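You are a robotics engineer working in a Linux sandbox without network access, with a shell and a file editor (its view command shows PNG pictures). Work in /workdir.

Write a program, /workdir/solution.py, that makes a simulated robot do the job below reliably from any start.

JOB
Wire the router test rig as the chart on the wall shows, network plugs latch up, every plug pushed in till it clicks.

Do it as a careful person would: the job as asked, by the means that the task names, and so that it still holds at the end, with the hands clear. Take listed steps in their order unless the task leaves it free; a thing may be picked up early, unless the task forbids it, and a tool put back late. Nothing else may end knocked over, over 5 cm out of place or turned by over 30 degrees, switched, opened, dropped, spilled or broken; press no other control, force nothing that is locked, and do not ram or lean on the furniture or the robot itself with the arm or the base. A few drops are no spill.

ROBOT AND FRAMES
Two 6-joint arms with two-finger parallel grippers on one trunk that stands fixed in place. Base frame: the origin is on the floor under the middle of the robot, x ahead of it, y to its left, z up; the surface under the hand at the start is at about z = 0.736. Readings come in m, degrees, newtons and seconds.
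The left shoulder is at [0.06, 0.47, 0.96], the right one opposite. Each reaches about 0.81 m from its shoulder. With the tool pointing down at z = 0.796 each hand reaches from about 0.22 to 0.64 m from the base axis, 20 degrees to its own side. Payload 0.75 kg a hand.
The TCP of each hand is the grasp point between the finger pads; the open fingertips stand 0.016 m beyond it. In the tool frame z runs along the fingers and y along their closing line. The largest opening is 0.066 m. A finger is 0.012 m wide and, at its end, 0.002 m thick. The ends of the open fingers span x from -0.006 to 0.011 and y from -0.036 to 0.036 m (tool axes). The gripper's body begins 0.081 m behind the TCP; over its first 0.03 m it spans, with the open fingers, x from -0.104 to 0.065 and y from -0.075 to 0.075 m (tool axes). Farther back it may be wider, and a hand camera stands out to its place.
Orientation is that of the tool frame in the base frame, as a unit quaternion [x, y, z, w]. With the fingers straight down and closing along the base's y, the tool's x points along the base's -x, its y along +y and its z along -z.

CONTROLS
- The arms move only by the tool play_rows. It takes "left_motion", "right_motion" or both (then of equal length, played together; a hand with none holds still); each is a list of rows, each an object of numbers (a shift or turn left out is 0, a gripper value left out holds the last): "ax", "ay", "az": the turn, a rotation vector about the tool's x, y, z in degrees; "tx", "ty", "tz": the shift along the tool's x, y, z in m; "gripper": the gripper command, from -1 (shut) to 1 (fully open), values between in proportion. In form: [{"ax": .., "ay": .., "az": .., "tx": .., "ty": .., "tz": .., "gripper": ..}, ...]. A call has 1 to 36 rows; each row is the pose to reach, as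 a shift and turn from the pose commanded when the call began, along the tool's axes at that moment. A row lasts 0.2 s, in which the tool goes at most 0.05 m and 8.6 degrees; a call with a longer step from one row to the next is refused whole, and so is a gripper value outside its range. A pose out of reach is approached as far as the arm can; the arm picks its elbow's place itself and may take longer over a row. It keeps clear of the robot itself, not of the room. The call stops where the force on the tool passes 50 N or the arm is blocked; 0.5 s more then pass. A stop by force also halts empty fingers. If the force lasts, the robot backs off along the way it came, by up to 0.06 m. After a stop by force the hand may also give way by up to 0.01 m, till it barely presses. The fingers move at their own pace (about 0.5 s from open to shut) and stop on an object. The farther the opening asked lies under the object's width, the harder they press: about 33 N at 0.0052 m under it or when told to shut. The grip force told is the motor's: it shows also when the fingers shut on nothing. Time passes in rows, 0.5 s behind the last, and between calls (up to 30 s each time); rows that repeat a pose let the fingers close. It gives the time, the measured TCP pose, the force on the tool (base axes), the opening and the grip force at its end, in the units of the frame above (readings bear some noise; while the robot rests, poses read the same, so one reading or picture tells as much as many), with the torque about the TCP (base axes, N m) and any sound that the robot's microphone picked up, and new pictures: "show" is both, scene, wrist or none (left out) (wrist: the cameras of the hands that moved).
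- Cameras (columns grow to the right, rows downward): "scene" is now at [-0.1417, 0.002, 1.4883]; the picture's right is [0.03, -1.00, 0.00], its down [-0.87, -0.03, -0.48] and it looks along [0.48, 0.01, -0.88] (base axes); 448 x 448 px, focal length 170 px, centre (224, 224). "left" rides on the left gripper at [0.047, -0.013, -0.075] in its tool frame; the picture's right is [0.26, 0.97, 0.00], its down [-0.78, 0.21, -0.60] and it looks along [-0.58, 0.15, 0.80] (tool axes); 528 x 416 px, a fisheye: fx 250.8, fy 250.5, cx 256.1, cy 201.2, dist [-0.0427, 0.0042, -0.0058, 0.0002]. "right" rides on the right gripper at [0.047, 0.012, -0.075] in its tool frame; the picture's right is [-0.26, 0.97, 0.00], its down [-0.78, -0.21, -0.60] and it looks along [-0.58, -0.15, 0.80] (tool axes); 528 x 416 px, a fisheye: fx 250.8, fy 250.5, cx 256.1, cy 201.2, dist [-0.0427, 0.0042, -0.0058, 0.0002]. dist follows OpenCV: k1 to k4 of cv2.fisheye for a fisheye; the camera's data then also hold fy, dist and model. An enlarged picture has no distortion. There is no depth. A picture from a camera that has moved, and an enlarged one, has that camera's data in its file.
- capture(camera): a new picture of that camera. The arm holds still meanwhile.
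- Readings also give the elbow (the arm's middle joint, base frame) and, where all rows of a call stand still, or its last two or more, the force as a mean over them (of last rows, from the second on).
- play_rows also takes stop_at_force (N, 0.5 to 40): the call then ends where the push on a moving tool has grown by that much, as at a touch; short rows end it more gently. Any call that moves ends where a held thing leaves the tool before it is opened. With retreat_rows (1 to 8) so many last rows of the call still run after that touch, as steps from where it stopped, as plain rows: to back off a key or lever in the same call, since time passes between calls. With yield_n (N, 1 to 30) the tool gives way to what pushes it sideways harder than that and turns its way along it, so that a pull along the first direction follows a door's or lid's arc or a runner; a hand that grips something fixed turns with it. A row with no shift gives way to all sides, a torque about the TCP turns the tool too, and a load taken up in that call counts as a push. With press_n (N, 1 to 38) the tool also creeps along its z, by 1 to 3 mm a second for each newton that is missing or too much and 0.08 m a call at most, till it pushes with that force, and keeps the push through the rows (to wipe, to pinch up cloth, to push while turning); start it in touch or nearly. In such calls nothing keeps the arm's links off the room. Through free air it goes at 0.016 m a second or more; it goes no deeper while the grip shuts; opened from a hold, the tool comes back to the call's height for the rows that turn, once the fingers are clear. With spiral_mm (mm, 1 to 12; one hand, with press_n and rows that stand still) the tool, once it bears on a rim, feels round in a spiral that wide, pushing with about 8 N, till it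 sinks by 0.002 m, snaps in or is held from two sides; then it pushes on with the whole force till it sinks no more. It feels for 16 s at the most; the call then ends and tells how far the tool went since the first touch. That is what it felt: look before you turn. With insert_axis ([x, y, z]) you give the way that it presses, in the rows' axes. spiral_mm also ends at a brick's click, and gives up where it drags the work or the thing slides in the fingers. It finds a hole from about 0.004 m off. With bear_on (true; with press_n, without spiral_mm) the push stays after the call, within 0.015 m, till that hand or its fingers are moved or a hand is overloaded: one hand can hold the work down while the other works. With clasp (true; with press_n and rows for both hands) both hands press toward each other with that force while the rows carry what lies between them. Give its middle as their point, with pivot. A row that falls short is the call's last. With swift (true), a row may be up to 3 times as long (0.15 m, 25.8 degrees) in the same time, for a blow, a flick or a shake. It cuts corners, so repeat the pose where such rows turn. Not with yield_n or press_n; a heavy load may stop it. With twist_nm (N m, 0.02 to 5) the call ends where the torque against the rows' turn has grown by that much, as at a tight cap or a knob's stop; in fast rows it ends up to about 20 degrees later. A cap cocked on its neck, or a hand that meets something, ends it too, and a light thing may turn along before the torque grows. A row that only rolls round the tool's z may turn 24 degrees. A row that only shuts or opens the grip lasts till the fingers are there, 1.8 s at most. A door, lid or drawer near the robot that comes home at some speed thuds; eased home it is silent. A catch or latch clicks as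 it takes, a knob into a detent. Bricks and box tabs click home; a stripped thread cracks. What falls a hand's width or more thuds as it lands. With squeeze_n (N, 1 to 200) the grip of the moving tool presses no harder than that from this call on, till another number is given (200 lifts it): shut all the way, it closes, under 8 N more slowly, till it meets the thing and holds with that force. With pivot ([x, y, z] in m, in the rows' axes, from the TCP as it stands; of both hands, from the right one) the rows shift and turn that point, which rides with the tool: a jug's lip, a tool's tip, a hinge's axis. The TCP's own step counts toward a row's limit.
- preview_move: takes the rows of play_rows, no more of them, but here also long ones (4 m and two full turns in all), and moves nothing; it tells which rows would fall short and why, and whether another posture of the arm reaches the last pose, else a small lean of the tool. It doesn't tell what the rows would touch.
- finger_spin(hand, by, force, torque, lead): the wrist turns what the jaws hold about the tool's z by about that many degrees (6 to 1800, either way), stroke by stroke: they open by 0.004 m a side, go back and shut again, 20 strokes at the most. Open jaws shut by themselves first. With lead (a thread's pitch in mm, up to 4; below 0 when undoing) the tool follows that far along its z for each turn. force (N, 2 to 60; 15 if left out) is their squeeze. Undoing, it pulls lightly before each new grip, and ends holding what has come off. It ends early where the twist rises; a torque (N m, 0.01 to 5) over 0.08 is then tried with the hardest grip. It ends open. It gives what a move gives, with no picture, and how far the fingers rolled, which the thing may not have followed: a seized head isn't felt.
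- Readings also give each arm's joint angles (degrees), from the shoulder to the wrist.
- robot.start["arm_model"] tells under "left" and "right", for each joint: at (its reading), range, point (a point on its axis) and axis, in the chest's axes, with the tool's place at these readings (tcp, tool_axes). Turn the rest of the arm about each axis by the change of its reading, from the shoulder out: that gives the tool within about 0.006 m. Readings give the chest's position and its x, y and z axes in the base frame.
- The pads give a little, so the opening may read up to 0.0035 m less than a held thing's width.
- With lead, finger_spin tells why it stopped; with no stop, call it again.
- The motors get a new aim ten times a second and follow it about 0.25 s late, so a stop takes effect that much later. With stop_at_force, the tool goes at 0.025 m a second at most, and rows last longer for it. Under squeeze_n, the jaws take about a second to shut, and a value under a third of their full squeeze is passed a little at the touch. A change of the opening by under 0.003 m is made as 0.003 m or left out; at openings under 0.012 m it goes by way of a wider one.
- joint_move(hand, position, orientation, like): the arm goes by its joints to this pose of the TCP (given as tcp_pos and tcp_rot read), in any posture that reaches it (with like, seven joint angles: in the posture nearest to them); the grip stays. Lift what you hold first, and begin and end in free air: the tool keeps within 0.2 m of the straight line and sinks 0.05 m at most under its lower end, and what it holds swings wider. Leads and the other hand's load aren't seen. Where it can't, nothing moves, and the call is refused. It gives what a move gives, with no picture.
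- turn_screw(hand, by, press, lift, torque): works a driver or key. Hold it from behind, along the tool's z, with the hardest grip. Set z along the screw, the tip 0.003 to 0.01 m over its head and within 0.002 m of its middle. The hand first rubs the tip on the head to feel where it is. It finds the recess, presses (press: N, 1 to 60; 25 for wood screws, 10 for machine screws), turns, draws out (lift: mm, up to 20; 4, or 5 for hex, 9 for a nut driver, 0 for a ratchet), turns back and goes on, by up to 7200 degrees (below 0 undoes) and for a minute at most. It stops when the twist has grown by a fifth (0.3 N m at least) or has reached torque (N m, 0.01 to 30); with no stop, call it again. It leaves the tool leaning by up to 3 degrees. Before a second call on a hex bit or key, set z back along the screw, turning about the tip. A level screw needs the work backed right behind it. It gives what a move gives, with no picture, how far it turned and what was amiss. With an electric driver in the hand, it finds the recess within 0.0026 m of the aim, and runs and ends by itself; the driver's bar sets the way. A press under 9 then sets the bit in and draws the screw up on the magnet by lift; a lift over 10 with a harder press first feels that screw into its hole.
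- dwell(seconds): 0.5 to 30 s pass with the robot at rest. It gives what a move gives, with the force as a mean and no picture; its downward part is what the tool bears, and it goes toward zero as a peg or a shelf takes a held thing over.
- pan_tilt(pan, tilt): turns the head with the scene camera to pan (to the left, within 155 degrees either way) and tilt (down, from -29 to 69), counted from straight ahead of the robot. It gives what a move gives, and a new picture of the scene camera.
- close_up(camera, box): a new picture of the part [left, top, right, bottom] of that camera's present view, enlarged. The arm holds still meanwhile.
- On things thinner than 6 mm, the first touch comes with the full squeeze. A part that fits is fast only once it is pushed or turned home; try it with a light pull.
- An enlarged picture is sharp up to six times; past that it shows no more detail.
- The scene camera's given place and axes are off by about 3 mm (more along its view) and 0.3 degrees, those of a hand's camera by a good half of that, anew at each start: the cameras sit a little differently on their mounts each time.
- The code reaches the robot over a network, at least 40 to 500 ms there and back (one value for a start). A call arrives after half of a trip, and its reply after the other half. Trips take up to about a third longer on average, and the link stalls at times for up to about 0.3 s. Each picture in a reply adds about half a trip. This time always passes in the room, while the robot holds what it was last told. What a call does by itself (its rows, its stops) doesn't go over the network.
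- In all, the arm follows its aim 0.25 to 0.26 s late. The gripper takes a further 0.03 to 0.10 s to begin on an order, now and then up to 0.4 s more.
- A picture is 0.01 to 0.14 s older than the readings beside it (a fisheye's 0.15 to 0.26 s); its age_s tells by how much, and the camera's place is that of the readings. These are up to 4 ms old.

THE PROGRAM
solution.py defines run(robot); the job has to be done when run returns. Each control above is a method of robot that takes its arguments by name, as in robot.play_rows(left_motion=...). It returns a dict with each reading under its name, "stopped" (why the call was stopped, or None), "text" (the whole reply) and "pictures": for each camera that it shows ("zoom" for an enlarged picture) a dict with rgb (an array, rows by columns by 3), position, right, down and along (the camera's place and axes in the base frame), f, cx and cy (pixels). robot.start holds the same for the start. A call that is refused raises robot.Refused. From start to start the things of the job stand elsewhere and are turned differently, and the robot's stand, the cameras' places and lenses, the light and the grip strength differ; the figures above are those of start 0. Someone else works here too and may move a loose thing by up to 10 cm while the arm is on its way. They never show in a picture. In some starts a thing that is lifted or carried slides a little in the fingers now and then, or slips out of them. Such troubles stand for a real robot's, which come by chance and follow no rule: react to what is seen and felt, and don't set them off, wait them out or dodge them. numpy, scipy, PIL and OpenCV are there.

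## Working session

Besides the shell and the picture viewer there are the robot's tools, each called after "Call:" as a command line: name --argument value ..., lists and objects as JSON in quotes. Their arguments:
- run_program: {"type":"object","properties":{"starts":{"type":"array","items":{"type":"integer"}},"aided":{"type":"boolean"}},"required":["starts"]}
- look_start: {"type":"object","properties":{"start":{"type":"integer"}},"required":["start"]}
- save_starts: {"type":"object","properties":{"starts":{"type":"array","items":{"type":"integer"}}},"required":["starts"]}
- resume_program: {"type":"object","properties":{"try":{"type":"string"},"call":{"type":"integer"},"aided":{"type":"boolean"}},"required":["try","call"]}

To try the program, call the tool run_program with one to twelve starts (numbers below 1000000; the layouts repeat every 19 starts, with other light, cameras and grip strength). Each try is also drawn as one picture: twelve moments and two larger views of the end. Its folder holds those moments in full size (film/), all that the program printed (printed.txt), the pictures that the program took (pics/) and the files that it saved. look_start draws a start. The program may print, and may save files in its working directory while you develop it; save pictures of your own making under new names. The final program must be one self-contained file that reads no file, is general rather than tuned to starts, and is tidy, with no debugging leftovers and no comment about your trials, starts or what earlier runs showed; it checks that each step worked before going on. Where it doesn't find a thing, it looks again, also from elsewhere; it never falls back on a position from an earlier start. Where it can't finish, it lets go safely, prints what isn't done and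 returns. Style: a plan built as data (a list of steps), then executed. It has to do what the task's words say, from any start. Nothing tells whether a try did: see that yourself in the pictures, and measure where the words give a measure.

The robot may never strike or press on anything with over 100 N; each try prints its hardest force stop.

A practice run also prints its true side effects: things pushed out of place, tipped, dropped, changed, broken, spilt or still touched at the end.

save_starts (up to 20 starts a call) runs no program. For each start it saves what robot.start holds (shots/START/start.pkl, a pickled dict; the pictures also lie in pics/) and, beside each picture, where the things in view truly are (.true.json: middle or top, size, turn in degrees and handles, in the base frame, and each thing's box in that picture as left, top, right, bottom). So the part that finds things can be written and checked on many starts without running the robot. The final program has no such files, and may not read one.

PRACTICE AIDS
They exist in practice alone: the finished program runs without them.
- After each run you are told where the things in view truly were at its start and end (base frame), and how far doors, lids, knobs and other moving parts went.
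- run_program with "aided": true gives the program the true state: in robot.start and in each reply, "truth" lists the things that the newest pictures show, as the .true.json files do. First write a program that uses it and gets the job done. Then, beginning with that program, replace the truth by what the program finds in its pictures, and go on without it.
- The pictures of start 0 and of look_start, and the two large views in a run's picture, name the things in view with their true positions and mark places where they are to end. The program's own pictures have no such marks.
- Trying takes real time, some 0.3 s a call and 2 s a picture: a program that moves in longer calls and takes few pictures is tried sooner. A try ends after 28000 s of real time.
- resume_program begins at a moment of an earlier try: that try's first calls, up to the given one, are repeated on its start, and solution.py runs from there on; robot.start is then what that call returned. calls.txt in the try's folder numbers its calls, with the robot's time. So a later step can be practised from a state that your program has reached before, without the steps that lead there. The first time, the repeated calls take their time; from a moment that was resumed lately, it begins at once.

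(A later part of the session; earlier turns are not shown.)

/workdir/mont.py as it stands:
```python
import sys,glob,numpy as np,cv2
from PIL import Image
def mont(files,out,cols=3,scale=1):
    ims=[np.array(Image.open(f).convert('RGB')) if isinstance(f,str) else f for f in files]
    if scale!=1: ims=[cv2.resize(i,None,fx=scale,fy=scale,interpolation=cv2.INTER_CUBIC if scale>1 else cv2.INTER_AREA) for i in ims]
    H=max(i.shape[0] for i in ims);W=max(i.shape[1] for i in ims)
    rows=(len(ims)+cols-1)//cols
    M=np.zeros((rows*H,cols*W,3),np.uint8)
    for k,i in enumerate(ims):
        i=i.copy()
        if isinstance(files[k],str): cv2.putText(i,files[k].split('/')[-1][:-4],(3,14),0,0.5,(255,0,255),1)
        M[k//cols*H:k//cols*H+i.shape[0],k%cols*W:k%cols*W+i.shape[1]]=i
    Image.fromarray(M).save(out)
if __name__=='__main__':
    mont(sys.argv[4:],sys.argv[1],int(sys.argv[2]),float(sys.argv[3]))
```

```bash
cd /workdir && cat src/h_trace.py src/d_plug.py src/b_rig.py
```

```text
# ---------------------------------------------------------------- which plugs belong together

POWER_CABLE = 308
RAISED_END = 14
CABLE_STEP = 4
BENDS = np.array([-0.36, -0.22, -0.1, 0.0, 0.1, 0.22, 0.36])


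def cable_costs(bench, colour):
    """For each cell, how unlikely it is that a cable of this colour runs there."""
    shown = blur(bench.maps[colour], 1.1)
    own = 3.0 * (1 - ramp(shown / np.maximum(cv2.dilate(shown, disc(7)), 0.45), 0.15, 0.95)) ** 2
    others = np.max([bench.maps[name] for name in (*COLOURS, "grey") if name != colour], 0)
    cost = np.minimum(own, 3.0 - 2.2 * cv2.dilate(others, disc(5)))
    depth = cv2.distanceTransform(cv2.dilate(bench.hidden.astype(np.uint8), disc(5)), cv2.DIST_L2, 3)
    cost = np.where(depth > 0, np.minimum(cost, 0.35 + 3 * ramp(depth, 70, 90)), cost)
    return np.pad(np.where(within_devices(bench.points, -4 * MM), 3.0, cost)[1:-1, 1:-1], 1, constant_values=9)


def follow_cable(bench, costs, plug, steps):
    """The likeliest courses of a plug's cable. For each step: places, directions, costs and forerunners."""
    place = bench.cells(plug.collar)[None]
    way = np.arctan2(*(place - bench.cells(plug.middle)).T[::-1])
    cost, trail, last = np.zeros(1), [], np.array(costs.shape[::-1]) - 1
    for _ in range(steps):
        before = np.repeat(np.arange(len(way)), len(BENDS))
        way, cost = (way[:, None] + BENDS).ravel(), (cost[:, None] + 5 * BENDS ** 2).ravel()
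        place = place[before]
        for _ in range(2):
            place = place + CABLE_STEP / 2 * np.c_[np.cos(way), np.sin(way)]
            column, row = np.clip(np.rint(place).astype(int), 0, last).T
            cost = cost + costs[row, column] / 2
        size = np.where(bench.hidden[row, column], 4, 2)
        kinds = (column // size * size * 1000 + row // size * size) * 100 + (way % (2 * np.pi) // (0.07 * size)).astype(int)
        order = np.argsort(cost)
        order = order[cost[order] < cost[order[0]] + 25]
        keep = order[np.sort(np.unique(kinds[order], return_index=True)[1])][:5000]
        place, way, cost = place[keep], way[keep], cost[keep]
        trail.append((place, way, cost, before[keep]))
    return trail


def course(trail, step, index):
    places = []
    for place, _, _, before in trail[step::-1]:
        places.append(place[index])
        index = before[index]
    return np.array(places[::-1])


def cable_from(bench, costs, plug, length):
    """The cells through which a plug's cable runs over its first millimetres."""
    trail = follow_cable(bench, costs, plug, length // CABLE_STEP + 3)
    return course(trail, len(trail) - 1, 0)[:-3]


def join(bench, trail, end, length):
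    """The cost and the course of the best cable of this length that runs to the plug `end`, or to anywhere."""
    best = np.inf, 0, 0
    for step, (place, way, cost, _) in enumerate(trail):
        total = cost + 4 * np.log1p((((step + 1) * CABLE_STEP - length) / 14) ** 2)
        if end is not None:
            collar = bench.cells(end.collar)
            inward = np.arctan2(*(bench.cells(end.middle) - collar)[::-1])
            total = total + ((place - collar) ** 2).sum(1) / 12 + 4 * wrap(way - inward) ** 2
        if abs(step * CABLE_STEP - length) < 50:
            best = min(best, (total.min(), step, total.argmin()))
    return best[0], course(trail, *best[1:])


def disjoint(pairs, count):
    """All ways to choose so many pairs with no plug in two of them."""
    if count == 0:
        yield ()
        return
    for index, pair in enumerate(pairs):
        rest = [other for other in pairs[index + 1:] if not (set(pair) & set(other)) - {None}]
        yield from ((pair, *more) for more in disjoint(rest, count - 1))


def pair_up(bench, plugs, count, bonds):
    """Sorts look-alike plugs into so many leads.

    bonds holds what earlier looks told for a pair. Gives, for each lead's pair of plugs (None for an
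    end that isn't seen), by how much it beats all other readings of the picture.
    """
    colour = plugs[0].colour
    costs = cable_costs(bench, colour)
    rows, columns = np.nonzero((bench.maps[colour] > 0.6) & ~within_devices(bench.points, 5 * MM) & bench.working_area)
    ink = np.c_[columns, rows][::4]
    trails = {plug: follow_cable(bench, costs, plug, (POWER_CABLE + 50) // CABLE_STEP) for plug in plugs}
    worth = {}
    for pair in [*itertools.combinations(plugs, 2), *((plug, None) for plug in plugs)]:
        ends = [plug for plug in pair if plug is not None]
        length = POWER_CABLE + RAISED_END * sum(plug.socket is not None for plug in ends)
        cost, cable = min((join(bench, trails[a], b, length) for a, b in (pair, pair[::-1]) if a is not None),
                          key=lambda joined: joined[0])
        bodies = [bench.cells(plug.pose(-np.linspace(0, plug.shape.length, 12)[:, None] * X)) for plug in ends]
        covered = (KDTree(cable).query(ink)[0] < 5) | (KDTree(np.vstack(bodies)).query(ink)[0] < 8)
        cost += sum(25 * max(0.0, 0.9 - plug.score) for plug in ends) + 18 * (2 - len(ends))
        worth[pair] = cost - bonds.get(frozenset(pair), 0.0), covered
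    totals = {}
    for leads in disjoint(list(worth), min(count, len(plugs))):
        left_out = sum(plug.socket is not None and not any(plug in pair for pair in leads) for plug in plugs)
        totals[leads] = (sum(worth[pair][0] for pair in leads) + 1000 * left_out
                         - 0.1 * np.any([worth[pair][1] for pair in leads], 0).sum())
    best = min(totals, key=totals.get)
    return {pair: min((total for leads, total in totals.items() if pair not in leads), default=np.inf) - totals[best]
            for pair in best}


class Clutter:
    """All that lies on the bench or hangs over it from the sockets, as points with weights."""

    def __init__(self, bench, plugs):
        self.bench = bench
        self.costs = {colour: cable_costs(bench, colour) for colour in {plug.colour for plug in plugs}}
        self.maps = {name: ramp(image, 0.4, 0.8) * ~within_devices(bench.points, MM) for name, image in bench.maps.items()}
        hanging = [np.zeros((0, 3))]
        for plug in plugs:
            if plug.socket:
                cable = cable_from(bench, self.costs[plug.colour], plug, 120)
                self._erase(self.maps, plug, cable)
                along = CABLE_STEP * MM * np.arange(1, len(cable) + 1)
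                for sag in (0.25, 0.4, 0.6) if plug.colour == "black" else (0.0, 0.12, 0.25):
                    hanging.append(bench.places(cable, np.maximum(SOCKET_HEIGHT - sag * along, 3 * MM)))
        self.hanging = np.vstack(hanging)

    def _erase(self, maps, plug, cable):
        own = self.bench.silhouette(plug)
        if len(cable):
            cv2.polylines(own, [np.rint([self.bench.cells(plug.collar), *cable]).astype(np.int32)], False, 1, 9)
        for name in (plug.colour, "grey", "black"):
            maps[name] = maps[name] * (1 - own)

    def around(self, plug, cable=()):
        """Points and weights (areas in square centimetres) of all but a plug and a part of its cable."""
        maps = dict(self.maps)
        self._erase(maps, plug, cable)
        shown = np.max(list(maps.values()), 0)[::2, ::2]
        return (np.vstack([self.bench.points[::2, ::2][shown > 0.1], self.hanging]),
                np.r_[0.04 * shown[shown > 0.1], np.full(len(self.hanging), 0.1)])


# ---------------------------------------------------------------- the plugs' shapes

def section(back, half_width, half_height=None, corner=None):
    """A rounded rectangle (a circle if only the width is given) across a plug; sizes in mm."""
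    half_height, corner = (half_width, half_width) if half_height is None else (half_height, corner)
    c, s = (f(np.radians(np.arange(7.5, 360, 15))) for f in (np.cos, np.sin))
    return MM * np.c_[np.full(len(c), -back), np.sign(c) * (half_width - corner) + corner * c,
                      np.sign(s) * (half_height - corner) + corner * s]


@dataclass(frozen=True)
class Shape:
    """A plug in its own frame: origin at its tip, x the way that it goes in, z toward the latch."""
    head: float
    length: float
    width: float
    height: float
    grip: float
    parts: tuple


def solid(*sections):
    return np.vstack([section(*sizes) for sizes in sections])


LATCH = MM * np.array([[-back, y, z] for back, z in ((14.2, 6.1), (20.9, 7.1), (20.9, 6.1)) for y in (-2.03, 2.03)])
SHAPES = {
    "network": Shape(13 * MM, 45 * MM, 14 * MM, 12 * MM, 28 * MM, (
        ("head", solid((0, 5.0, 3.25, 0.01), (1, 5.86, 4.06, 0.01), (13.05, 5.86, 4.06, 0.01))),
        ("body", solid((13.05, 7, 6.08, 1.6), (33, 7, 6.08, 1.6), (40, 4.2, 4.28, 1.5))),
        ("body", solid((40, 4.2, 4.28, 1.5), (45, 3.55, 3.62, 1.5))),
        ("latch", LATCH))),
    "power": Shape(9 * MM, 41.5 * MM, 11 * MM, 11 * MM, 26 * MM, (
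        ("head", solid((0, 1.68), (1.6, 2.75), (9.1, 2.75))),
        ("body", solid((9.1, 5.58), (31.3, 5.58), (34.3, 3.8))),
        ("body", solid((34.3, 3.8), (41.5, 3.0))))),
}


@dataclass
class Outline:
    """Points of a plug, in its frame, where a view shows edges; their normals in the picture."""
    points: np.ndarray
    normals: np.ndarray
    materials: np.ndarray

    def only(self, keep):
        return Outline(self.points[keep], self.normals[keep], self.materials[keep])


def outline(shape, view, pose, spacing=0.6 * MM):
    from_behind = pose.local(view.pose.p)[0] < -shape.head
    from_above = pose.local(view.pose.p)[2] > shape.height
    hulls = []
    for material, vertices in shape.parts:
        if material != "latch" or from_above:
            pixels = view.project(pose(vertices))
            order = cv2.convexHull(pixels.astype(np.float32), returnPoints=False)[:, 0]
            normals = unit((pixels[np.roll(order, -1)] - pixels[order]) @ [[0, -1], [1, 0]] + 1e-12)
            hulls.append((material, vertices[order], pixels[order], normals))
    rank = {"latch": 2, "body": from_behind, "head": not from_behind}
    found = []
    for material, corners, own, normals in hulls:
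        sides = np.roll(corners, -1, 0) - corners
        ends = np.r_[0, np.cumsum(np.linalg.norm(sides, axis=1))]
        along = np.arange(spacing / 3, ends[-1], spacing)
        side = np.searchsorted(ends, along) - 1
        points = corners[side] + unit(sides[side]) * (along - ends[side])[:, None]
        pixels, keep = view.project(pose(points)), np.ones(len(points), bool)
        for other, _, rim, outward in hulls:
            if rim is not own and rank[other] >= rank[material]:
                keep &= ((pixels[:, None] - rim) * outward).sum(-1).max(1) > 1.5
        found.append((points[keep], normals[side][keep], np.full(keep.sum(), material)))
    return Outline(*map(np.concatenate, zip(*found)))


class Edges:
    """The edges in a view. Changes of hue count for more than changes of light."""

    def __init__(self, view):
        self.view = view
        root = blur(16 * np.sqrt(view.rgb + 4), 0.8)
        self.colours = root - 0.6 * root.mean(-1, keepdims=True)

    def pixels_per_metre(self, pose):
        return self.view.focal[0] / np.linalg.norm(self.view.pose.p - pose.p)

    def across(self, pixels, normals, reach):
        """The offset of the likeliest edge along each normal, and its strength."""
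        offsets = np.arange(-reach - 1.5, reach + 1.6, 0.5)
        places = pixels[:, None] + offsets[:, None] * normals[:, None]
        beside = normals[:, None] @ [[0, 1], [-1, 0]]
        profile = sum(cv2.remap(self.colours, (places + k * beside).astype(np.float32), None, cv2.INTER_LINEAR,
                                borderMode=cv2.BORDER_REPLICATE) for k in (-1.5, 0, 1.5)) / 3
        strength, offsets = np.linalg.norm(profile[:, 4:] - profile[:, :-4], axis=-1), offsets[2:-2]
        before, here, after = strength[:, :-2], strength[:, 1:-1], strength[:, 2:]
        crest = np.sqrt(here) * (here >= np.maximum(before, after)) * np.exp(-0.5 * (offsets[1:-1] / reach) ** 2)
        best = np.arange(len(pixels)), np.argmax(crest, 1)
        fraction = 0.25 * (before - after)[best] / np.minimum((before - 2 * here + after)[best], -1e-6)
        return offsets[1:-1][best[1]] + np.clip(fraction, -0.25, 0.25), here[best] * (crest[best] > 0)

    def search(self, shape, edge, pose, sixes, sigma):
        """How well the outline lies on edges after each of these moves of the plug."""
        smooth = blur(self.colours, sigma)
        dx, dy = (cv2.Sobel(smooth, cv2.CV_32F, *order) * sigma / 3 for order in ((1, 0), (0, 1)))
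        tensor = np.dstack([(dx * dx).sum(-1), (dx * dy).sum(-1), (dy * dy).sum(-1)])
        middle = -shape.grip * X
        points = (edge.points - middle) @ turn(-sixes[:, 3:]) + (middle + sixes[:, None, :3])
        xx, xy, yy = np.moveaxis(self.view.sample(pose(points), tensor)[0], -1, 0)
        nx, ny = edge.normals.T
        normal = np.maximum(xx * nx * nx + 2 * xy * nx * ny + yy * ny * ny, 0)
        contrast = np.maximum(np.sqrt(normal) - np.sqrt(np.maximum(xx + yy - normal, 0)), 0)
        return (contrast / (contrast + 12)).mean(1)


def about_grip(shape, six):
    """A move of a plug in its own frame: a shift, and a turn about the place where it is held."""
    middle = -shape.grip * X
    return IDENTITY.shifted(middle).nudged(six) @ IDENTITY.shifted(-middle)


def fit_plug(edges, shape, expected, doubt, start=None, hidden=None):
    """Lays the plug's outline on the edges. Gives its pose and the share of the outline that fits.

    doubt tells how far the pose may lie from the expected one, hidden which points can't be seen.
    """
    view, scale = edges.view, edges.pixels_per_metre(expected)
    six = np.zeros(6) if start is None else np.array(start, float)
    for reach in np.maximum(np.array([1.6, 1.2, 0.8, 0.5, 0.35, 0.3]) * MM * scale, 1.5):
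        pose = expected @ about_grip(shape, six)
        edge = outline(shape, view, pose)
        keep = view.shows(view.project(pose(edge.points)), 4)
        edge = edge.only(keep if hidden is None else keep & ~hidden(pose(edge.points)))
        if len(edge.points) < 30:
            return pose, 0.0
        pixels = view.project(pose(edge.points))
        offsets, strength = edges.across(pixels, edge.normals, reach)
        weights, noise = np.clip(strength / 8 - 0.25, 0, 1), max(0.5, reach / 3)

        def misses(scaled):
            moved = view.project((expected @ about_grip(shape, scaled * doubt))(edge.points))
            return (((moved - pixels) * edge.normals).sum(1) - offsets) / noise

        for _ in range(4):
            scaled = six / doubt
            miss = misses(scaled)
            slopes = np.array([(misses(scaled + 1e-3 * step) - miss) / 1e-3 for step in np.eye(6)])
            weighted = slopes * 0.3 * weights / (1 + miss ** 2)
            six = six - doubt * np.linalg.solve(weighted @ slopes.T + np.eye(6), weighted @ miss + scaled)
    fitting = (np.abs(misses(six / doubt)) * noise < max(0.8, 0.15 * MM * scale)) & (strength > 3.5)
    return expected @ about_grip(shape, six), float(fitting.mean())


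def find_plug(view, shape, expected, spans, doubt, hidden=None):
    """Searches within spans (three shifts, three turns) round the expected pose, then fits."""
    edges = Edges(view)
    edge = outline(shape, view, expected, 1.2 * MM)
    if hidden is not None:
        edge = edge.only(~hidden(expected(edge.points)))
    steps = [1.2 * MM] * 3 + [0.07] * 3
    sixes = np.array(list(itertools.product(*(np.arange(-round(span / step), round(span / step) + 1) * step
                                              for span, step in zip(spans, steps)))))
    scores = edges.search(shape, edge, expected, sixes, max(0.7, 0.4 * MM * edges.pixels_per_metre(expected)))
    fits = []
    for _ in range(3):
        best = sixes[np.argmax(scores)]
        fits.append(fit_plug(edges, shape, expected, doubt, best, hidden))
        scores[np.abs((sixes - best) / steps).max(1) < 1.5] = -1
    return max(fits, key=lambda fit: fit[1])


# ---------------------------------------------------------------- the rig

@dataclass(frozen=True)
class Device:
    left: float
    right: float
    height: float
    shade: float


@dataclass(frozen=True)
class Socket:
    name: str
    kind: str
    y: float
    device: int

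    @property
    def centre(self):
        return np.array([0.0, self.y, SOCKET_HEIGHT])


SOCKET_HEIGHT = 28 * MM
DEVICES = (Device(0.310, 0.226, 0.060, 0.85), Device(0.216, 0.066, 0.056, 0.9),
           Device(0.056, -0.056, 0.072, 0.2), Device(-0.066, -0.216, 0.056, 0.28),
           Device(-0.226, -0.310, 0.110, 0.42))
SOCKETS = (Socket("modem LAN", "network", 0.2870, 0), Socket("modem 9 V", "power", 0.2490, 0),
           Socket("router WAN", "network", 0.1930, 1), Socket("router LAN 1", "network", 0.1590, 1),
           Socket("router LAN 2", "network", 0.1250, 1), Socket("router 12 V", "power", 0.0890, 1),
           Socket("power unit 9 V", "power", 0.0360, 2), Socket("power unit 12 V", "power", 0.0, 2),
           Socket("power unit 5 V", "power", -0.0360, 2), Socket("switch 5 V", "power", -0.0890, 3),
           Socket("switch 1", "network", -0.1250, 3), Socket("switch 2", "network", -0.1590, 3),
           Socket("switch 3", "network", -0.1930, 3), Socket("disk station LAN", "network", -0.2680, 4))
LABEL_HEIGHT = 44.5 * MM
NETWORK_MOUTH = (6.6 * MM, 4.8 * MM)
POWER_MOUTH = 3.3 * MM
MOUTH_RIM = 0.6 * MM
BENCH_GUESS = 0.736


def outside_mouth(socket, points):
    """How far points of the front face lie outside a socket's mouth."""
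    off = np.abs(points[..., 1:] - socket.centre[1:])
    if socket.kind == "power":
        return np.linalg.norm(off, axis=-1) - POWER_MOUTH
    return (off - NETWORK_MOUTH).max(-1)


def drawn_front(points, step):
    """The brightness that the devices' fronts are expected to have at these points."""
    image = np.full(points.shape[:2], 0.3, np.float32)
    for device in DEVICES:
        image[(points[..., 1] < device.left) & (points[..., 1] > device.right)] = device.shade
    for socket in SOCKETS:
        out = outside_mouth(socket, points)
        for edge, shade in ((MOUTH_RIM, 0.5), (0.0, 0.14)):
            image += np.clip(0.5 + (edge - out) / step, 0, 1).astype(np.float32) * (shade - image)
    return np.log(image)


def match(image, template):
    return peak(cv2.matchTemplate(image.astype(np.float32), template.astype(np.float32), cv2.TM_CCOEFF_NORMED))


def rough_rig(views):
    """Searches the bench for the row of sockets; gives the rig's frame in the base frame."""
    step, best = 1.5 * MM, (-1.0, None)
    front = grid([0, 0, SOCKET_HEIGHT - 4 * MM], -Y, -Z, (0.62, 0.028), step)
    template = blur(drawn_front(front, step), 1.0)
    template = template - 0.8 * blur(template, 6)
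    middle = np.array([0.48, 0.06, BENCH_GUESS + SOCKET_HEIGHT - 4 * MM])
    level = blur(log_grey(mosaic(views, grid(middle, -Y, -X, (1.1, 0.6), MM))[0]), 0.8)
    for yaw in np.radians(np.arange(-20, 20.1, 0.5)):
        ahead, left = heading(yaw), heading(yaw + np.pi / 2)
        off = grid(np.zeros(3), -left, -0.82 * ahead, (1.0, 0.3), step).astype(np.float32) / MM
        image = cv2.remap(level, 550 - off[..., 1], 300 - off[..., 0], cv2.INTER_LINEAR)
        score, place = match(image - 0.8 * blur(image, 6), template)
        if score > best[0]:
            origin = middle - step * (place[0] * left + place[1] * 0.82 * ahead)
            best = score, Pose(turn(yaw * Z), np.array([origin[0], origin[1], BENCH_GUESS]))
    return best


def socket_sightings(views, reach):
    """Where each socket shows in views that are placed in the rig's frame."""
    step, sightings = 0.4 * MM, []
    for socket in SOCKETS:
        size = np.array([22, 17] if socket.kind == "network" else [15, 15]) * MM
        template = drawn_front(grid(socket.centre, -Y, -Z, size, step), step)
        template = cv2.GaussianBlur(template, (0, 0), sigmaX=1.1, sigmaY=1.6)
        for view in views:
            colours, inside = view.sample(grid(socket.centre, -Y, -Z, size + 2 * reach, step))
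            score, place = match(log_grey(colours), template)
            if inside.all() and score > 0.55:
                sightings.append((socket, view, view.project(socket.centre - step * np.array([0, *place]))))
    return sightings


def find_rig(views):
    """The rig's frame in the base frame as the head camera has it, or None."""
    score, rig = rough_rig(views)
    if score < 0.4:
        return None
    for reach in (9 * MM, 3 * MM):
        sightings = socket_sightings([view.seen_from(rig.inverse() @ view.pose) for view in views], reach)

        def misses(q):
            moved = Pose(np.eye(3), np.zeros(3)).nudged(q)
            off = [view.project(moved(socket.centre)) - seen for socket, view, seen in sightings]
            return np.r_[np.ravel(off) / 0.3, q[2] / 0.02, q[3] / 0.003, q[4] / 0.0001]

        if len({socket for socket, _, _ in sightings}) < 9:
            return None
        fit = least_squares(misses, np.zeros(6), loss="soft_l1", x_scale=0.01)
        rig = rig @ Pose(np.eye(3), np.zeros(3)).nudged(fit.x)
    return rig if np.median(np.abs(fit.fun)) < 2 else None
```

```bash
cd /workdir && cat src/c_arm.py; cat lg.py sv.py hv.py op.py dl.py build.sh; python3 lg.py 018
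```

```text
# ---------------------------------------------------------------- the arms' geometry

JOINTS = [0, 1, 3, 4, 5, 6]
HANDS = ("left", "right")
IDENTITY = Pose(np.eye(3), np.zeros(3))


class Chain:
    """The six joints of an arm, in the base frame."""

    def __init__(self, model, chest):
        self.axes = unit(np.array(model["axis"])[JOINTS])
        self.points = np.array(model["point"])[JOINTS] + chest
        self.at = np.radians(model["at"])[JOINTS]
        self.limits = np.radians(model["range"])[JOINTS]
        self.tool = Pose(Rotation.from_matrix(np.transpose(model["tool_axes"])).as_matrix(), model["tcp"] + chest)
        self.skews = [np.cross(np.eye(3), axis) for axis in self.axes]

    def spread(self, q):
        """For rows of joint angles: the tool's axes and place, and each joint's axis and place."""
        R, p, axes, points = np.tile(np.eye(3), (len(q), 1, 1)), np.zeros((len(q), 3)), [], []
        for axis, point, skew, angle in zip(self.axes, self.points, self.skews, (q - self.at).T):
            axes.append(R @ axis)
            points.append(R @ point + p)
            angle = angle[:, None, None]
            R = R @ (np.eye(3) + np.sin(angle) * skew + (1 - np.cos(angle)) * (skew @ skew))
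            p = points[-1] - R @ point
        return R @ self.tool.R, R @ self.tool.p + p, np.stack(axes, 1), np.stack(points, 1)

    def forward(self, q):
        R, p, _, _ = self.spread(q[None])
        return Pose(R[0], p[0])

    def weights(self, q):
        """The rough torque of the arm's own weight at each joint, for rows of joint angles."""
        _, tool, axes, points = self.spread(q)
        links = ((1, (points[:, 1] + points[:, 2]) / 2), (3, (points[:, 2] + points[:, 4]) / 2),
                 (5, 0.6 * points[:, 4] + 0.4 * tool))
        return sum(8.0 * (axes * np.cross(middle[:, None] - points, -Z)).sum(-1) * (np.arange(6) <= last)
                   for last, middle in links)

    def solve(self, pose, q):
        """The joint angles nearest to q that give this pose, or None."""
        for _ in range(30):
            R, p, axes, points = (part[0] for part in self.spread(q[None]))
            miss = np.r_[pose.p - p, rotvec(pose.R @ R.T)]
            if np.abs(miss).max() < 1e-5:
                return q
            jacobian = np.c_[np.cross(axes, p - points), axes].T
            step = np.linalg.solve(jacobian.T @ jacobian + 1e-7 * np.eye(6), jacobian.T @ miss)
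            q = q + step * min(1.0, 0.3 / np.abs(step).max())
        return None


# ---------------------------------------------------------------- where the hands truly are

@dataclass
class Mark:
    """A small flat patch of the rig, as the head camera saw it."""
    centre: np.ndarray
    down: np.ndarray
    size: np.ndarray
    socket: Socket = None
    template: np.ndarray = None


MARK_STEP = 0.5 * MM


def rig_marks(views):
    marks = []
    for socket in SOCKETS:
        size = np.array([22, 17] if socket.kind == "network" else [16, 15]) * MM
        marks.append(Mark(socket.centre, -Z, size, socket))
        marks.append(Mark(np.array([0, socket.y, LABEL_HEIGHT]), -Z, np.array([28, 12]) * MM))
    for device, side in itertools.product(DEVICES, (-1, 1)):
        centre = np.array([18 * MM, (device.left + device.right) / 2 + side * 18 * MM, device.height])
        marks.append(Mark(centre, -X, np.array([36, 20]) * MM))
    for mark in marks:
        mark.template = log_grey(mosaic(views, grid(mark.centre, -Y, mark.down, mark.size, MARK_STEP))[0])
    return marks


def sight_marks(view, marks, reach, least=0.68, guesses=1):
    """Finds marks within reach of where the view expects them: rows of mark, pixel and score."""
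    grey, sightings = log_grey(view.rgb), []
    for mark in marks:
        away = view.pose.p - mark.centre
        facing = unit(away) @ np.cross(mark.down, -Y)
        coarse = np.linalg.norm(away) / view.focal[0] > 2.2 * MM * facing
        if facing < 0.35 or coarse or not view.shows(view.project(mark.centre), 8):
            continue
        image, _ = view.sample(grid(mark.centre, -Y, mark.down, mark.size + 2 * reach, MARK_STEP), grey)
        scores = cv2.matchTemplate(blur(image, 0.8), mark.template, cv2.TM_CCOEFF_NORMED)
        for _ in range(guesses):
            score, place = peak(scores)
            if score > least:
                seen = mark.centre + MARK_STEP * (place[1] * mark.down - place[0] * Y)
                sightings.append((mark, view.project(seen), score))
            row, column = np.unravel_index(np.argmax(scores), scores.shape)
            scores[max(0, row - 12):row + 13, max(0, column - 12):column + 13] = -1
    return sightings


def agreeing_sightings(view, marks):
    """Of many guesses at the marks, those that one turn of the camera explains."""
    sightings = sight_marks(view, marks, 35 * MM, 0.55, guesses=3)
    if len(sightings) < 4:
        return []
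    seen = view.rays([pixel for _, pixel, _ in sightings])
    expected = unit(np.array([mark.centre for mark, _, _ in sightings]) - view.pose.p)
    weights = np.array([score for _, _, score in sightings]) - 0.45
    best, chosen = 0.0, []
    for pair in map(list, itertools.combinations(np.argsort(-weights)[:25], 2)):
        if np.prod(expected[pair], 0).sum() > 0.995:
            continue
        rotation = Rotation.align_vectors(expected[pair], seen[pair])[0]
        misses = np.linalg.norm(rotation.apply(seen) - expected, axis=1)
        support = weights @ np.clip(1 - (misses / 0.035) ** 2, 0, 1)
        if rotation.magnitude() < 0.25 and support > best:
            best, chosen = support, [s for s, miss in zip(sightings, misses) if miss < 0.03]
    return chosen


def fit_view(view, sightings, shift=10 * MM, angle=0.07):
    """The view moved so that it explains the sightings, and those that it explains."""
    if len(sightings) < 2:
        return view, []
    points = np.array([mark.centre for mark, _, _ in sightings])
    pixels = np.array([pixel for _, pixel, _ in sightings])
    noise = 0.4 * max(1.0, view.focal[0] / 400)

    def misses(q):
        off = view.pixels(view.pose.nudged(q).local(points)) - pixels
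        return np.r_[off.ravel() / noise, q[:3] / shift, q[3:] / angle]

    start = least_squares(misses, np.zeros(6), x_scale=0.01, loss="soft_l1").x
    fit = least_squares(misses, start, x_scale=0.01, loss="cauchy", f_scale=1.5)
    good = np.linalg.norm(fit.fun[:-6].reshape(-1, 2), axis=1) < 3
    return view.seen_from(view.pose.nudged(fit.x)), [s for s, ok in zip(sightings, good) if ok]


class Calibration:
    """The joints' offsets and give, the hand cameras' seats and the rig's place.

    They are fitted to all that the hand cameras have seen of the rig.
    """
    HAND_DOUBT = np.r_[[0.02] * 3, [0.05] * 3, 1e-6, 0.002, 0.002, 0.01, 0.012, 1e-6, [1.5 * MM] * 3, [0.003] * 3]
    RIG_DOUBT = np.r_[[6 * MM] * 3, [0.004] * 2, 0.006]
    DOUBT = np.r_[HAND_DOUBT, HAND_DOUBT, RIG_DOUBT]

    def __init__(self, chains, rig):
        self.chains, self.first_rig = chains, rig
        self.values = np.zeros(len(self.DOUBT))
        self.shots = {hand: [] for hand in HANDS}

    def _parts(self, hand, values):
        own = values[18 * HANDS.index(hand):][:18]
        return own[:6], own[6:12], IDENTITY.nudged(own[12:])

    def _rig(self, values):
        return self.first_rig @ IDENTITY.nudged(values[36:])

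    @property
    def rig(self):
        return self._rig(self.values)

    def joint_errors(self, hand, q):
        offsets, give, _ = self._parts(hand, self.values)
        return offsets + give * self.chains[hand].weights(q[None])[0]

    def true_pose(self, hand, q, read):
        """Where a frame that rides on the hand and is read at `read` lies in the rig's frame."""
        chain = self.chains[hand]
        return self.rig.inverse() @ chain.forward(q + self.joint_errors(hand, q)) @ chain.forward(q).inverse() @ read

    def true_view(self, hand, q, picture):
        view = View(picture)
        return view.seen_from(self.true_pose(hand, q, view.pose) @ self._parts(hand, self.values)[2])

    def add(self, hand, q, picture, sightings):
        view, chain = View(picture), self.chains[hand]
        pixels = np.array([pixel for _, pixel, _ in sightings])
        self.shots[hand].append((q, chain.weights(q[None])[0], chain.forward(q).inverse() @ view.pose,
                                 np.array([mark.centre for mark, _, _ in sightings]),
                                 view.seen_from(IDENTITY).rays(pixels)))

    def refit(self):
        """Gives the median miss, as an angle."""
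        packed = {}
        for hand, shots in self.shots.items():
            if shots:
                q, weights, seats, points, rays = zip(*shots)
                packed[hand] = (np.array(q), np.array(weights), np.array([s.R for s in seats]),
                                np.array([s.p for s in seats]), np.vstack(points), np.vstack(rays),
                                np.repeat(np.arange(len(shots)), [len(p) for p in points]))

        def misses(scaled):
            values, out = scaled * self.DOUBT, []
            for hand, (q, weights, seat_axes, seat_places, points, rays, shot) in packed.items():
                offsets, give, mount = self._parts(hand, values)
                R, p, _, _ = self.chains[hand].spread(q + offsets + give * weights)
                in_tool = np.einsum("ni,nij->nj", self._rig(values)(points) - p[shot], R[shot])
                local = mount.local(np.einsum("ni,nij->nj", in_tool - seat_places[shot], seat_axes[shot]))
                out.append((unit(local) - rays).ravel() / 0.0016)
            return np.r_[np.concatenate(out), scaled]

        fit = least_squares(misses, self.values / self.DOUBT, loss="soft_l1", max_nfev=15)
        self.values = fit.x * self.DOUBT
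        return 0.0016 * np.median(np.linalg.norm(fit.fun[:-len(self.DOUBT)].reshape(-1, 3), axis=1))
"""lg.py RUN [from to]: compact log; with a range, full lines"""
import sys,glob,re
for d in sorted(glob.glob(f'runs/{sys.argv[1]}*')):
    L=open(d+'/log.txt').read().split('\n'); print('==',d)
    if len(sys.argv)>2:
        for l in L:
            m=re.match(r'\[(\d+)\]',l)
            if m and int(sys.argv[2])<=int(m[1])<=int(sys.argv[3]): print(re.sub(r' +',' ',l)[:190])
        continue
    k=-1; out=[]
    for l in L:
        m=re.match(r'\[(\d+)\] (plug in|hand over|tug|turn over|unplug|push home): (\w+) plug, (.*), (\w)\w+ hand',l)
        if 'survey' in l: k+=1
        if m: out.append(f'{k}@{m[1]}:{m[2].split()[0]} {m[3][:3]} {m[4][-9:].replace(" ","")} {m[5]}')
        elif re.match(r'\[\d+\]    the',l): out[-1]+=' !'+l.split('   the')[1][:28]
    print(' | '.join(out))
import sys,glob,cv2,numpy as np
from PIL import Image
from mont import mont
d=glob.glob(f'runs/{sys.argv[1]}*')[0]; fs=sorted(glob.glob(d+'/survey_*.jpg'))
ks=[int(a) for a in sys.argv[2:]] or range(len(fs))
mont([np.array(Image.open(fs[k]))[30:410,110:860] for k in ks],'tmp/a.png',3 if len(ks)>4 else 2,0.8 if len(ks)>4 else 1.1)
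from dl import *
d=glob.glob(f'runs/{sys.argv[1]}*')[0]; P=pickle.load(open(d+'/pics.pkl','rb')); want=sys.argv[2:]; ims=[]
for tag,h,pic,cam,tool,gap,pose in P:
    if tag.split()[0] in want or tag.split()[1] in want:
        v=View(pic,Pose(*cam)); im=u8(v.rgb,1.35); T=Pose(*pose)
        log=[l for l in open(d+'/log.txt') if l.startswith('[') and int(l[1:l.index(']')])<=int(tag.split()[0]) and ' plug, ' in l][-1]
        sh=SHAPES['power' if 'black' in log else 'network']
        for q in v.project(T(outline(sh,v,T,1.5*MM).points)): cv2.circle(im,tuple(map(int,q+.5)),1,(255,0,255),-1)
        im=np.ascontiguousarray(im[::-1,::-1]); cv2.putText(im,tag,(5,20),0,0.7,(0,255,255),2); ims.append(cv2.resize(im,(400,400)))
mont(ims,'tmp/a.png',min(4,len(ims)),1)
"""offline planner: op.py RUN k [k..]"""
from dl import *
np.set_printoptions(precision=1,suppress=True)
def fmt(T): return f'{(T.p*1000).round(1)} {Rotation.from_matrix(T.R).as_euler("ZYX",degrees=True).round(1)}'
def dev_survey(job): pass
import dl; dl.dev_survey=dev_survey
class R: start=pickle.load(open('shots/0/start.pkl','rb')); Refused=KeyError
def load(run,k):
    d=glob.glob(f'runs/{run}*')[0]; S=pickle.load(open(d+'/surveys.pkl','rb')); job=Job(R)
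    try: _,job.calibration.values,r,p=pickle.load(open(d+'/cal.pkl','rb')); job.calibration.first_rig=Pose(r,p)
    except FileNotFoundError: job.calibration.first_rig=rig_of(int(d.split('start')[1])%19)
    job.connections=[Connection(c,(SOCKETS[a],SOCKETS[b])) for c,a,b in [('yellow',4,10),('black',8,9),('black',1,6),('black',5,7),('green',12,13),('blue',0,2)]]
    job.planner=Planner(job.hands,job.connections); n,V,P=S[k][:3]
    job.plugs=[Plug(c,Pose(r,t),s,None if so is None else SOCKETS[so]) for c,r,t,s,so in P]
    job.rig_views=lambda *a: [View(p,Pose(r,t)) for p,r,t in V]
    return job
if __name__=='__main__':
  ims=[]
  for k in map(int,sys.argv[2:]):
    job=load(sys.argv[1],k); t0=time.time(); job.survey(); t1=time.time(); plan=job.planner.plan(job.bench,job.leads); print(k,'time',round(t1-t0,1),round(time.time()-t1,1),[round(l.margin) for l in job.leads if l.margin<1e9])
    B=job.bench; im=u8(B.rgb,1.2)
    for q in job.planner.clutter.hanging: cv2.circle(im,tuple(map(int,B.cells(q*[1,1,0]+B.LEVEL*Z))),1,(255,255,255),-1)
    for s in plan:
        print('  ',s.action,s.plug.colour,SOCKETS.index(s.socket),s.hold.hand.name,round(np.degrees(s.hold.tilt)),round(s.hold.grip*1000),round(s.hold.opening*1000),s.hold.back_out,round(float(s.cost),1),fmt(s.plug.pose),round(float(s.plug.score),2))
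        cv2.putText(im,f'{SOCKETS.index(s.socket)}{s.action[0]}',tuple(map(int,B.cells(s.plug.pose.p))),0,0.45,(255,0,0),1)
        if s.action=='tug': cv2.arrowedLine(im,tuple(map(int,B.cells(s.place.p))),tuple(map(int,B.cells(s.place.p+s.pull))),(255,0,255),1,cv2.LINE_AA)
        if s.action=='hand over': T=job.planner.halfway(s); cv2.arrowedLine(im,tuple(map(int,B.cells(T(-0.04*X)))),tuple(map(int,B.cells(T.p))),(0,255,255),1,cv2.LINE_AA)
    ims.append(im[30:410,110:860])
  mont(ims,'tmp/a.png',2,1.1)
import glob,json,pickle,sys,time
from PIL import Image
from mont import mont
for _f in sorted(glob.glob('/workdir/src/[a-y]_*.py')): exec(compile(open(_f).read(),_f,'exec'))
np.set_printoptions(precision=4,suppress=True,linewidth=220)
def loadpic(f):
    p={k:(np.array(v) if isinstance(v,list) else v) for k,v in json.load(open(f[:-4]+'.json')).items()}
    p['rgb']=np.array(Image.open(f).convert('RGB')); return p
def survey(i):
    d=glob.glob(f'/workdir/runs/00[456]_start{i}')[0]
    return [View(loadpic(f'{d}/pics/00{k}_zoom.png')) for k in (4,5,6,7)]
def truth0(i): return json.load(open(f'/workdir/shots/{i}/pics/000_scene.true.json'))['things']
def u8(a,g=1): return np.ascontiguousarray(np.clip(a*g,0,255).astype(np.uint8))
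def rig_of(i): return Pose(*pickle.load(open('/workdir/tmp/rigs.pkl','rb'))[i])
def bench_views(i):
    rig=rig_of(i); return [v.seen_from(rig.inverse()@v.pose) for v in survey(i)[1:]]
#!/bin/sh
# dev build by default; "final" strips the dev lines
cd /workdir
if [ "$1" = final ]; then cat src/[a-y]_*.py | grep -v '# DEV$' > solution.py; else cat src/[a-y]_*.py src/z_dev.py > solution.py; fi
python3 -m py_compile solution.py
== runs/018_start0
0@49:plug bla unit12V l | 1@78:plug bla uter12V l | 2@103:plug blu modemLAN l ! plug sits badly in the fing | 3@123:plug bla unit9V l | 4@149:plug blu outerWAN l | 5@175:plug blu modemLAN l | 6@201:plug bla modem9V l | 7@226:plug yel terLAN2 l | 8@251:plug bla witch5V r | 9@281:plug gre switch3 r | 10@307:plug gre ationLAN r | 11@332:plug bla unit5V l | 12@361:tug yel switch1 l | 13@376:hand yel switch1 l | 14@393:tug yel switch1 l | 15@405:tug yel switch1 l | 16@420:hand yel switch1 l | 17@436:tug yel switch1 l | 18@449:hand yel switch1 l | 19@466:tug yel switch1 l | 20@481:hand yel switch1 l | 21@497:tug yel switch1 l | 22@510:hand yel switch1 l | 23@527:tug yel switch1 l
== runs/018_start1
0@49:plug bla unit12V l ! fingers stand 0.0 mm apart, | 1@61:plug blu outerWAN l | 2@87:plug blu modemLAN l | 3@112:plug bla unit12V l | 4@138:plug bla unit9V l ! fingers stand 0.0 mm apart, | 5@165:plug bla uter12V l | 6@191:plug bla modem9V l | 7@216:plug yel terLAN2 l | 8@242:plug bla witch5V r | 9@269:hand yel switch1 l | 10@289:plug bla unit5V l | 11@315:plug gre ationLAN r | 12@342:plug gre switch3 r | 13@368:tug yel switch1 l ! fingers don't hold the cabl | 14@385:tug yel switch1 l | 15@399:plug bla unit9V l ! plug isn't where it was see | 16@408:hand yel switch1 l | 17@425:plug yel switch1 r
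== runs/018_start2
0@47:plug gre ationLAN r | 1@75:plug bla uter12V l | 2@102:plug yel terLAN2 l | 3@127:plug bla witch5V r | 4@154:plug bla unit5V l | 5@183:tug gre switch3 r | 6@197:tug gre switch3 r | 7@210:tug gre switch3 r | 8@222:tug gre switch3 r | 9@235:tug gre switch3 r | 10@247:tug gre switch3 r | 11@259:tug gre switch3 r | 12@271:tug gre switch3 r | 13@285:tug gre switch3 r | 14@297:tug gre switch3 r | 15@310:tug gre switch3 r | 16@323:tug gre switch3 r | 17@335:tug gre switch3 r | 18@347:tug gre switch3 r | 19@359:tug gre switch3 r | 20@373:tug gre switch3 r | 21@385:tug gre switch3 r | 22@397:tug gre switch3 r | 23@410:tug gre switch3 r
== runs/018_start3
0@49:plug bla unit5V r | 1@75:plug gre switch3 r | 2@101:plug bla uter12V l | 3@132:plug yel switch1 r | 4@158:tug bla witch5V r | 5@171:plug bla witch5V r ! plug can't be made out in t | 6@191:plug bla witch5V r | 7@219:tug gre ationLAN r | 8@234:plug gre ationLAN r | 9@262:plug bla unit12V l | 10@291:plug bla unit9V l | 11@317:plug blu outerWAN l | 12@342:plug blu modemLAN l | 13@368:plug bla modem9V l | 14@396:tug yel terLAN2 l | 15@410:plug yel terLAN2 l
```

```bash
cd /workdir && python3 lg.py 018_start1 49 60; python3 lg.py 018_start1 138 165;  python3 lg.py 018_start1 399 408; python3 lg.py 018_start2 183 222; python3 sv.py 018_start2 0 1 5 6 7 12
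```

```text
== runs/018_start1
[49] survey [25, 25, 25] 0 unseen
[49] plug in: black plug, power unit 12 V, left hand
[49] at [-38.2 41.5 4.5] [22.1 1.9 0.1] tilt 25 grip 26 open 25 [(7, 'p', 0.6), (2, 'p', 0.7), (0, 'p', 1.3), (1, 'p', 4.5), (12, 'p', 4.5), (13, 'p', 4.5), (5, 'p', 4.6), (9, 'p', 4.7), (8,
[51] spot [-37.5 40.8 3.5] [22.2 0.9 -0.7] share 0.81 gap 31.9
[53] low [ 0.5 -2. 1.4]
[54] the fingers stand 0.0 mm apart, so they don't hold the plug
== runs/018_start1
[138] survey [27, 38, 39] 0 unseen
[138] plug in: black plug, power unit 9 V, left hand
[138] at [-14.4 90.6 5.3] [-48. 0.3 0. ] tilt 18 grip 29 open 21 [(6, 'p', 1.9), (5, 'p', 3.1), (12, 'p', 4.5), (13, 'p', 4.5), (9, 'p', 4.7), (8, 'p', 5.6), (10, 'p', 5.7), (4, 'p', 5.7)] 
[140] spot [-10.6 90. 4.3] [-48. 0.4 0.3] share 0.77 gap 28.6
[142] low [ 0.2 0.6 -0.2]
[145] gauge [-8.3 89.4 29. ] [-49. -0.8 0.3] share 0.69 gap 9.5
[148] gauge [-19.9 35.6 28.6] [-0.4 0.2 -0.2] share 0.65 gap 9.5
[148] socket 0.84 [-0.7 0.5]
[148] held [-22.9 1.2 21.9] room 8.8
[155] press [ 0.8 -0.2 0.3] -> [21.4 -1.9 2.8] None : the held thing left the tool; the comman
[156] press [21.4 -1.9 2.8] -> [20.6 -6.6 5.6] None 
[157] press [20.6 -6.6 5.6] -> [20.7 -5.6 6.7] None 
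[158] the fingers stand 0.0 mm apart, so they don't hold the plug
[165] survey [40, 39, 10] 0 unseen
[165] plug in: black plug, router 12 V, left hand
[165] at [-77. 105.6 4.6] [47. 1.7 -0.1] tilt 25 grip 26 open 25 [(5, 'p', -0.9), (1, 'p', 1.5), (4, 'p', 1.7), (12, 'p', 4.5), (13, 'p', 4.5), (9, 'p', 4.7), (8, 'p', 5.6), (10, 'p', 5.7)] 
== runs/018_start1
[399] survey [39, 25, 103] 0 unseen
[399] plug in: black plug, power unit 9 V, left hand
[399] at [10.1 39.6 5.6] [ 4.4 -0.1 0. ] tilt 40 grip 29 open 18 [(6, 'p', 3.8), (10, 'h', 4.4)] 
[401] spot [10. 44.5 6. ] [11.2 -0.7 -0.2] share 0.27 gap 26.6
[401] the plug isn't where it was seen
[408] survey [39, 25, 105] 0 unseen
[408] hand over: yellow plug, switch 1, left hand
[408] at [-75.4 -48.7 5.8] [-53.1 0.3 0.3] tilt 18 grip 31 open 21 [(10, 'h', 4.3)] 
[408] to [ -60. -110. 6.] [0. 0. 0.]
== runs/018_start2
[183] survey [55, 103, 34] 0 unseen
[183] tug: green plug, switch 3, right hand
[183] at [ -5.4 -172.9 4.9] [56.5 2. 0.1] tilt 18 grip 5 open 15 [(12, 't', 3.0), (1, 'p', 3.3), (7, 't', 3.4), (10, 't', 3.8), (2, 'p', 5.0), (6, 'p', 6.1), (0, 'p', 7.1)] [ -39.6 -226.7 2.
[188] low [1.1 1.2 1.5]
[189] cable gap 3.5
[197] survey [54, 104, 34] 0 unseen
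[197] tug: green plug, switch 3, right hand
[197] at [ -5.3 -157.7 5.2] [54.6 1.4 0. ] tilt 18 grip 5 open 15 [(12, 't', 3.0), (1, 'p', 3.3), (7, 't', 3.4), (10, 't', 3.7), (2, 'p', 5.0), (6, 'p', 6.0), (0, 'p', 7.1)] [ -41.9 -209.6 2
[201] low [-0.6 0.8 1.2]
[202] cable gap 3.1
[210] survey [55, 103, 35] 0 unseen
[210] tug: green plug, switch 3, right hand
[210] at [ -18.4 -157.8 5. ] [59.1 1.8 0. ] tilt 25 grip 7 open 15 [(12, 't', 2.8), (1, 'p', 3.3), (7, 't', 3.4), (10, 't', 4.5), (2, 'p', 5.0), (6, 'p', 6.0), (0, 'p', 7.1)] [ -45.3 -207. 2
[213] low [1.5 0.6 1.7]
[214] cable gap 3.1
[222] survey [54, 103, 34] 0 unseen
[222] tug: green plug, switch 3, right hand
[222] at [ -7.8 -166.6 4.9] [51.9 2. -0. ] tilt 18 grip 5 open 15 [(12, 't', 2.8), (1, 'p', 3.3), (7, 't', 3.4), (10, 't', 4.6), (2, 'p', 5.0), (6, 'p', 6.2), (0, 'p', 7.1)] [ -45.9 -217.6 2
```

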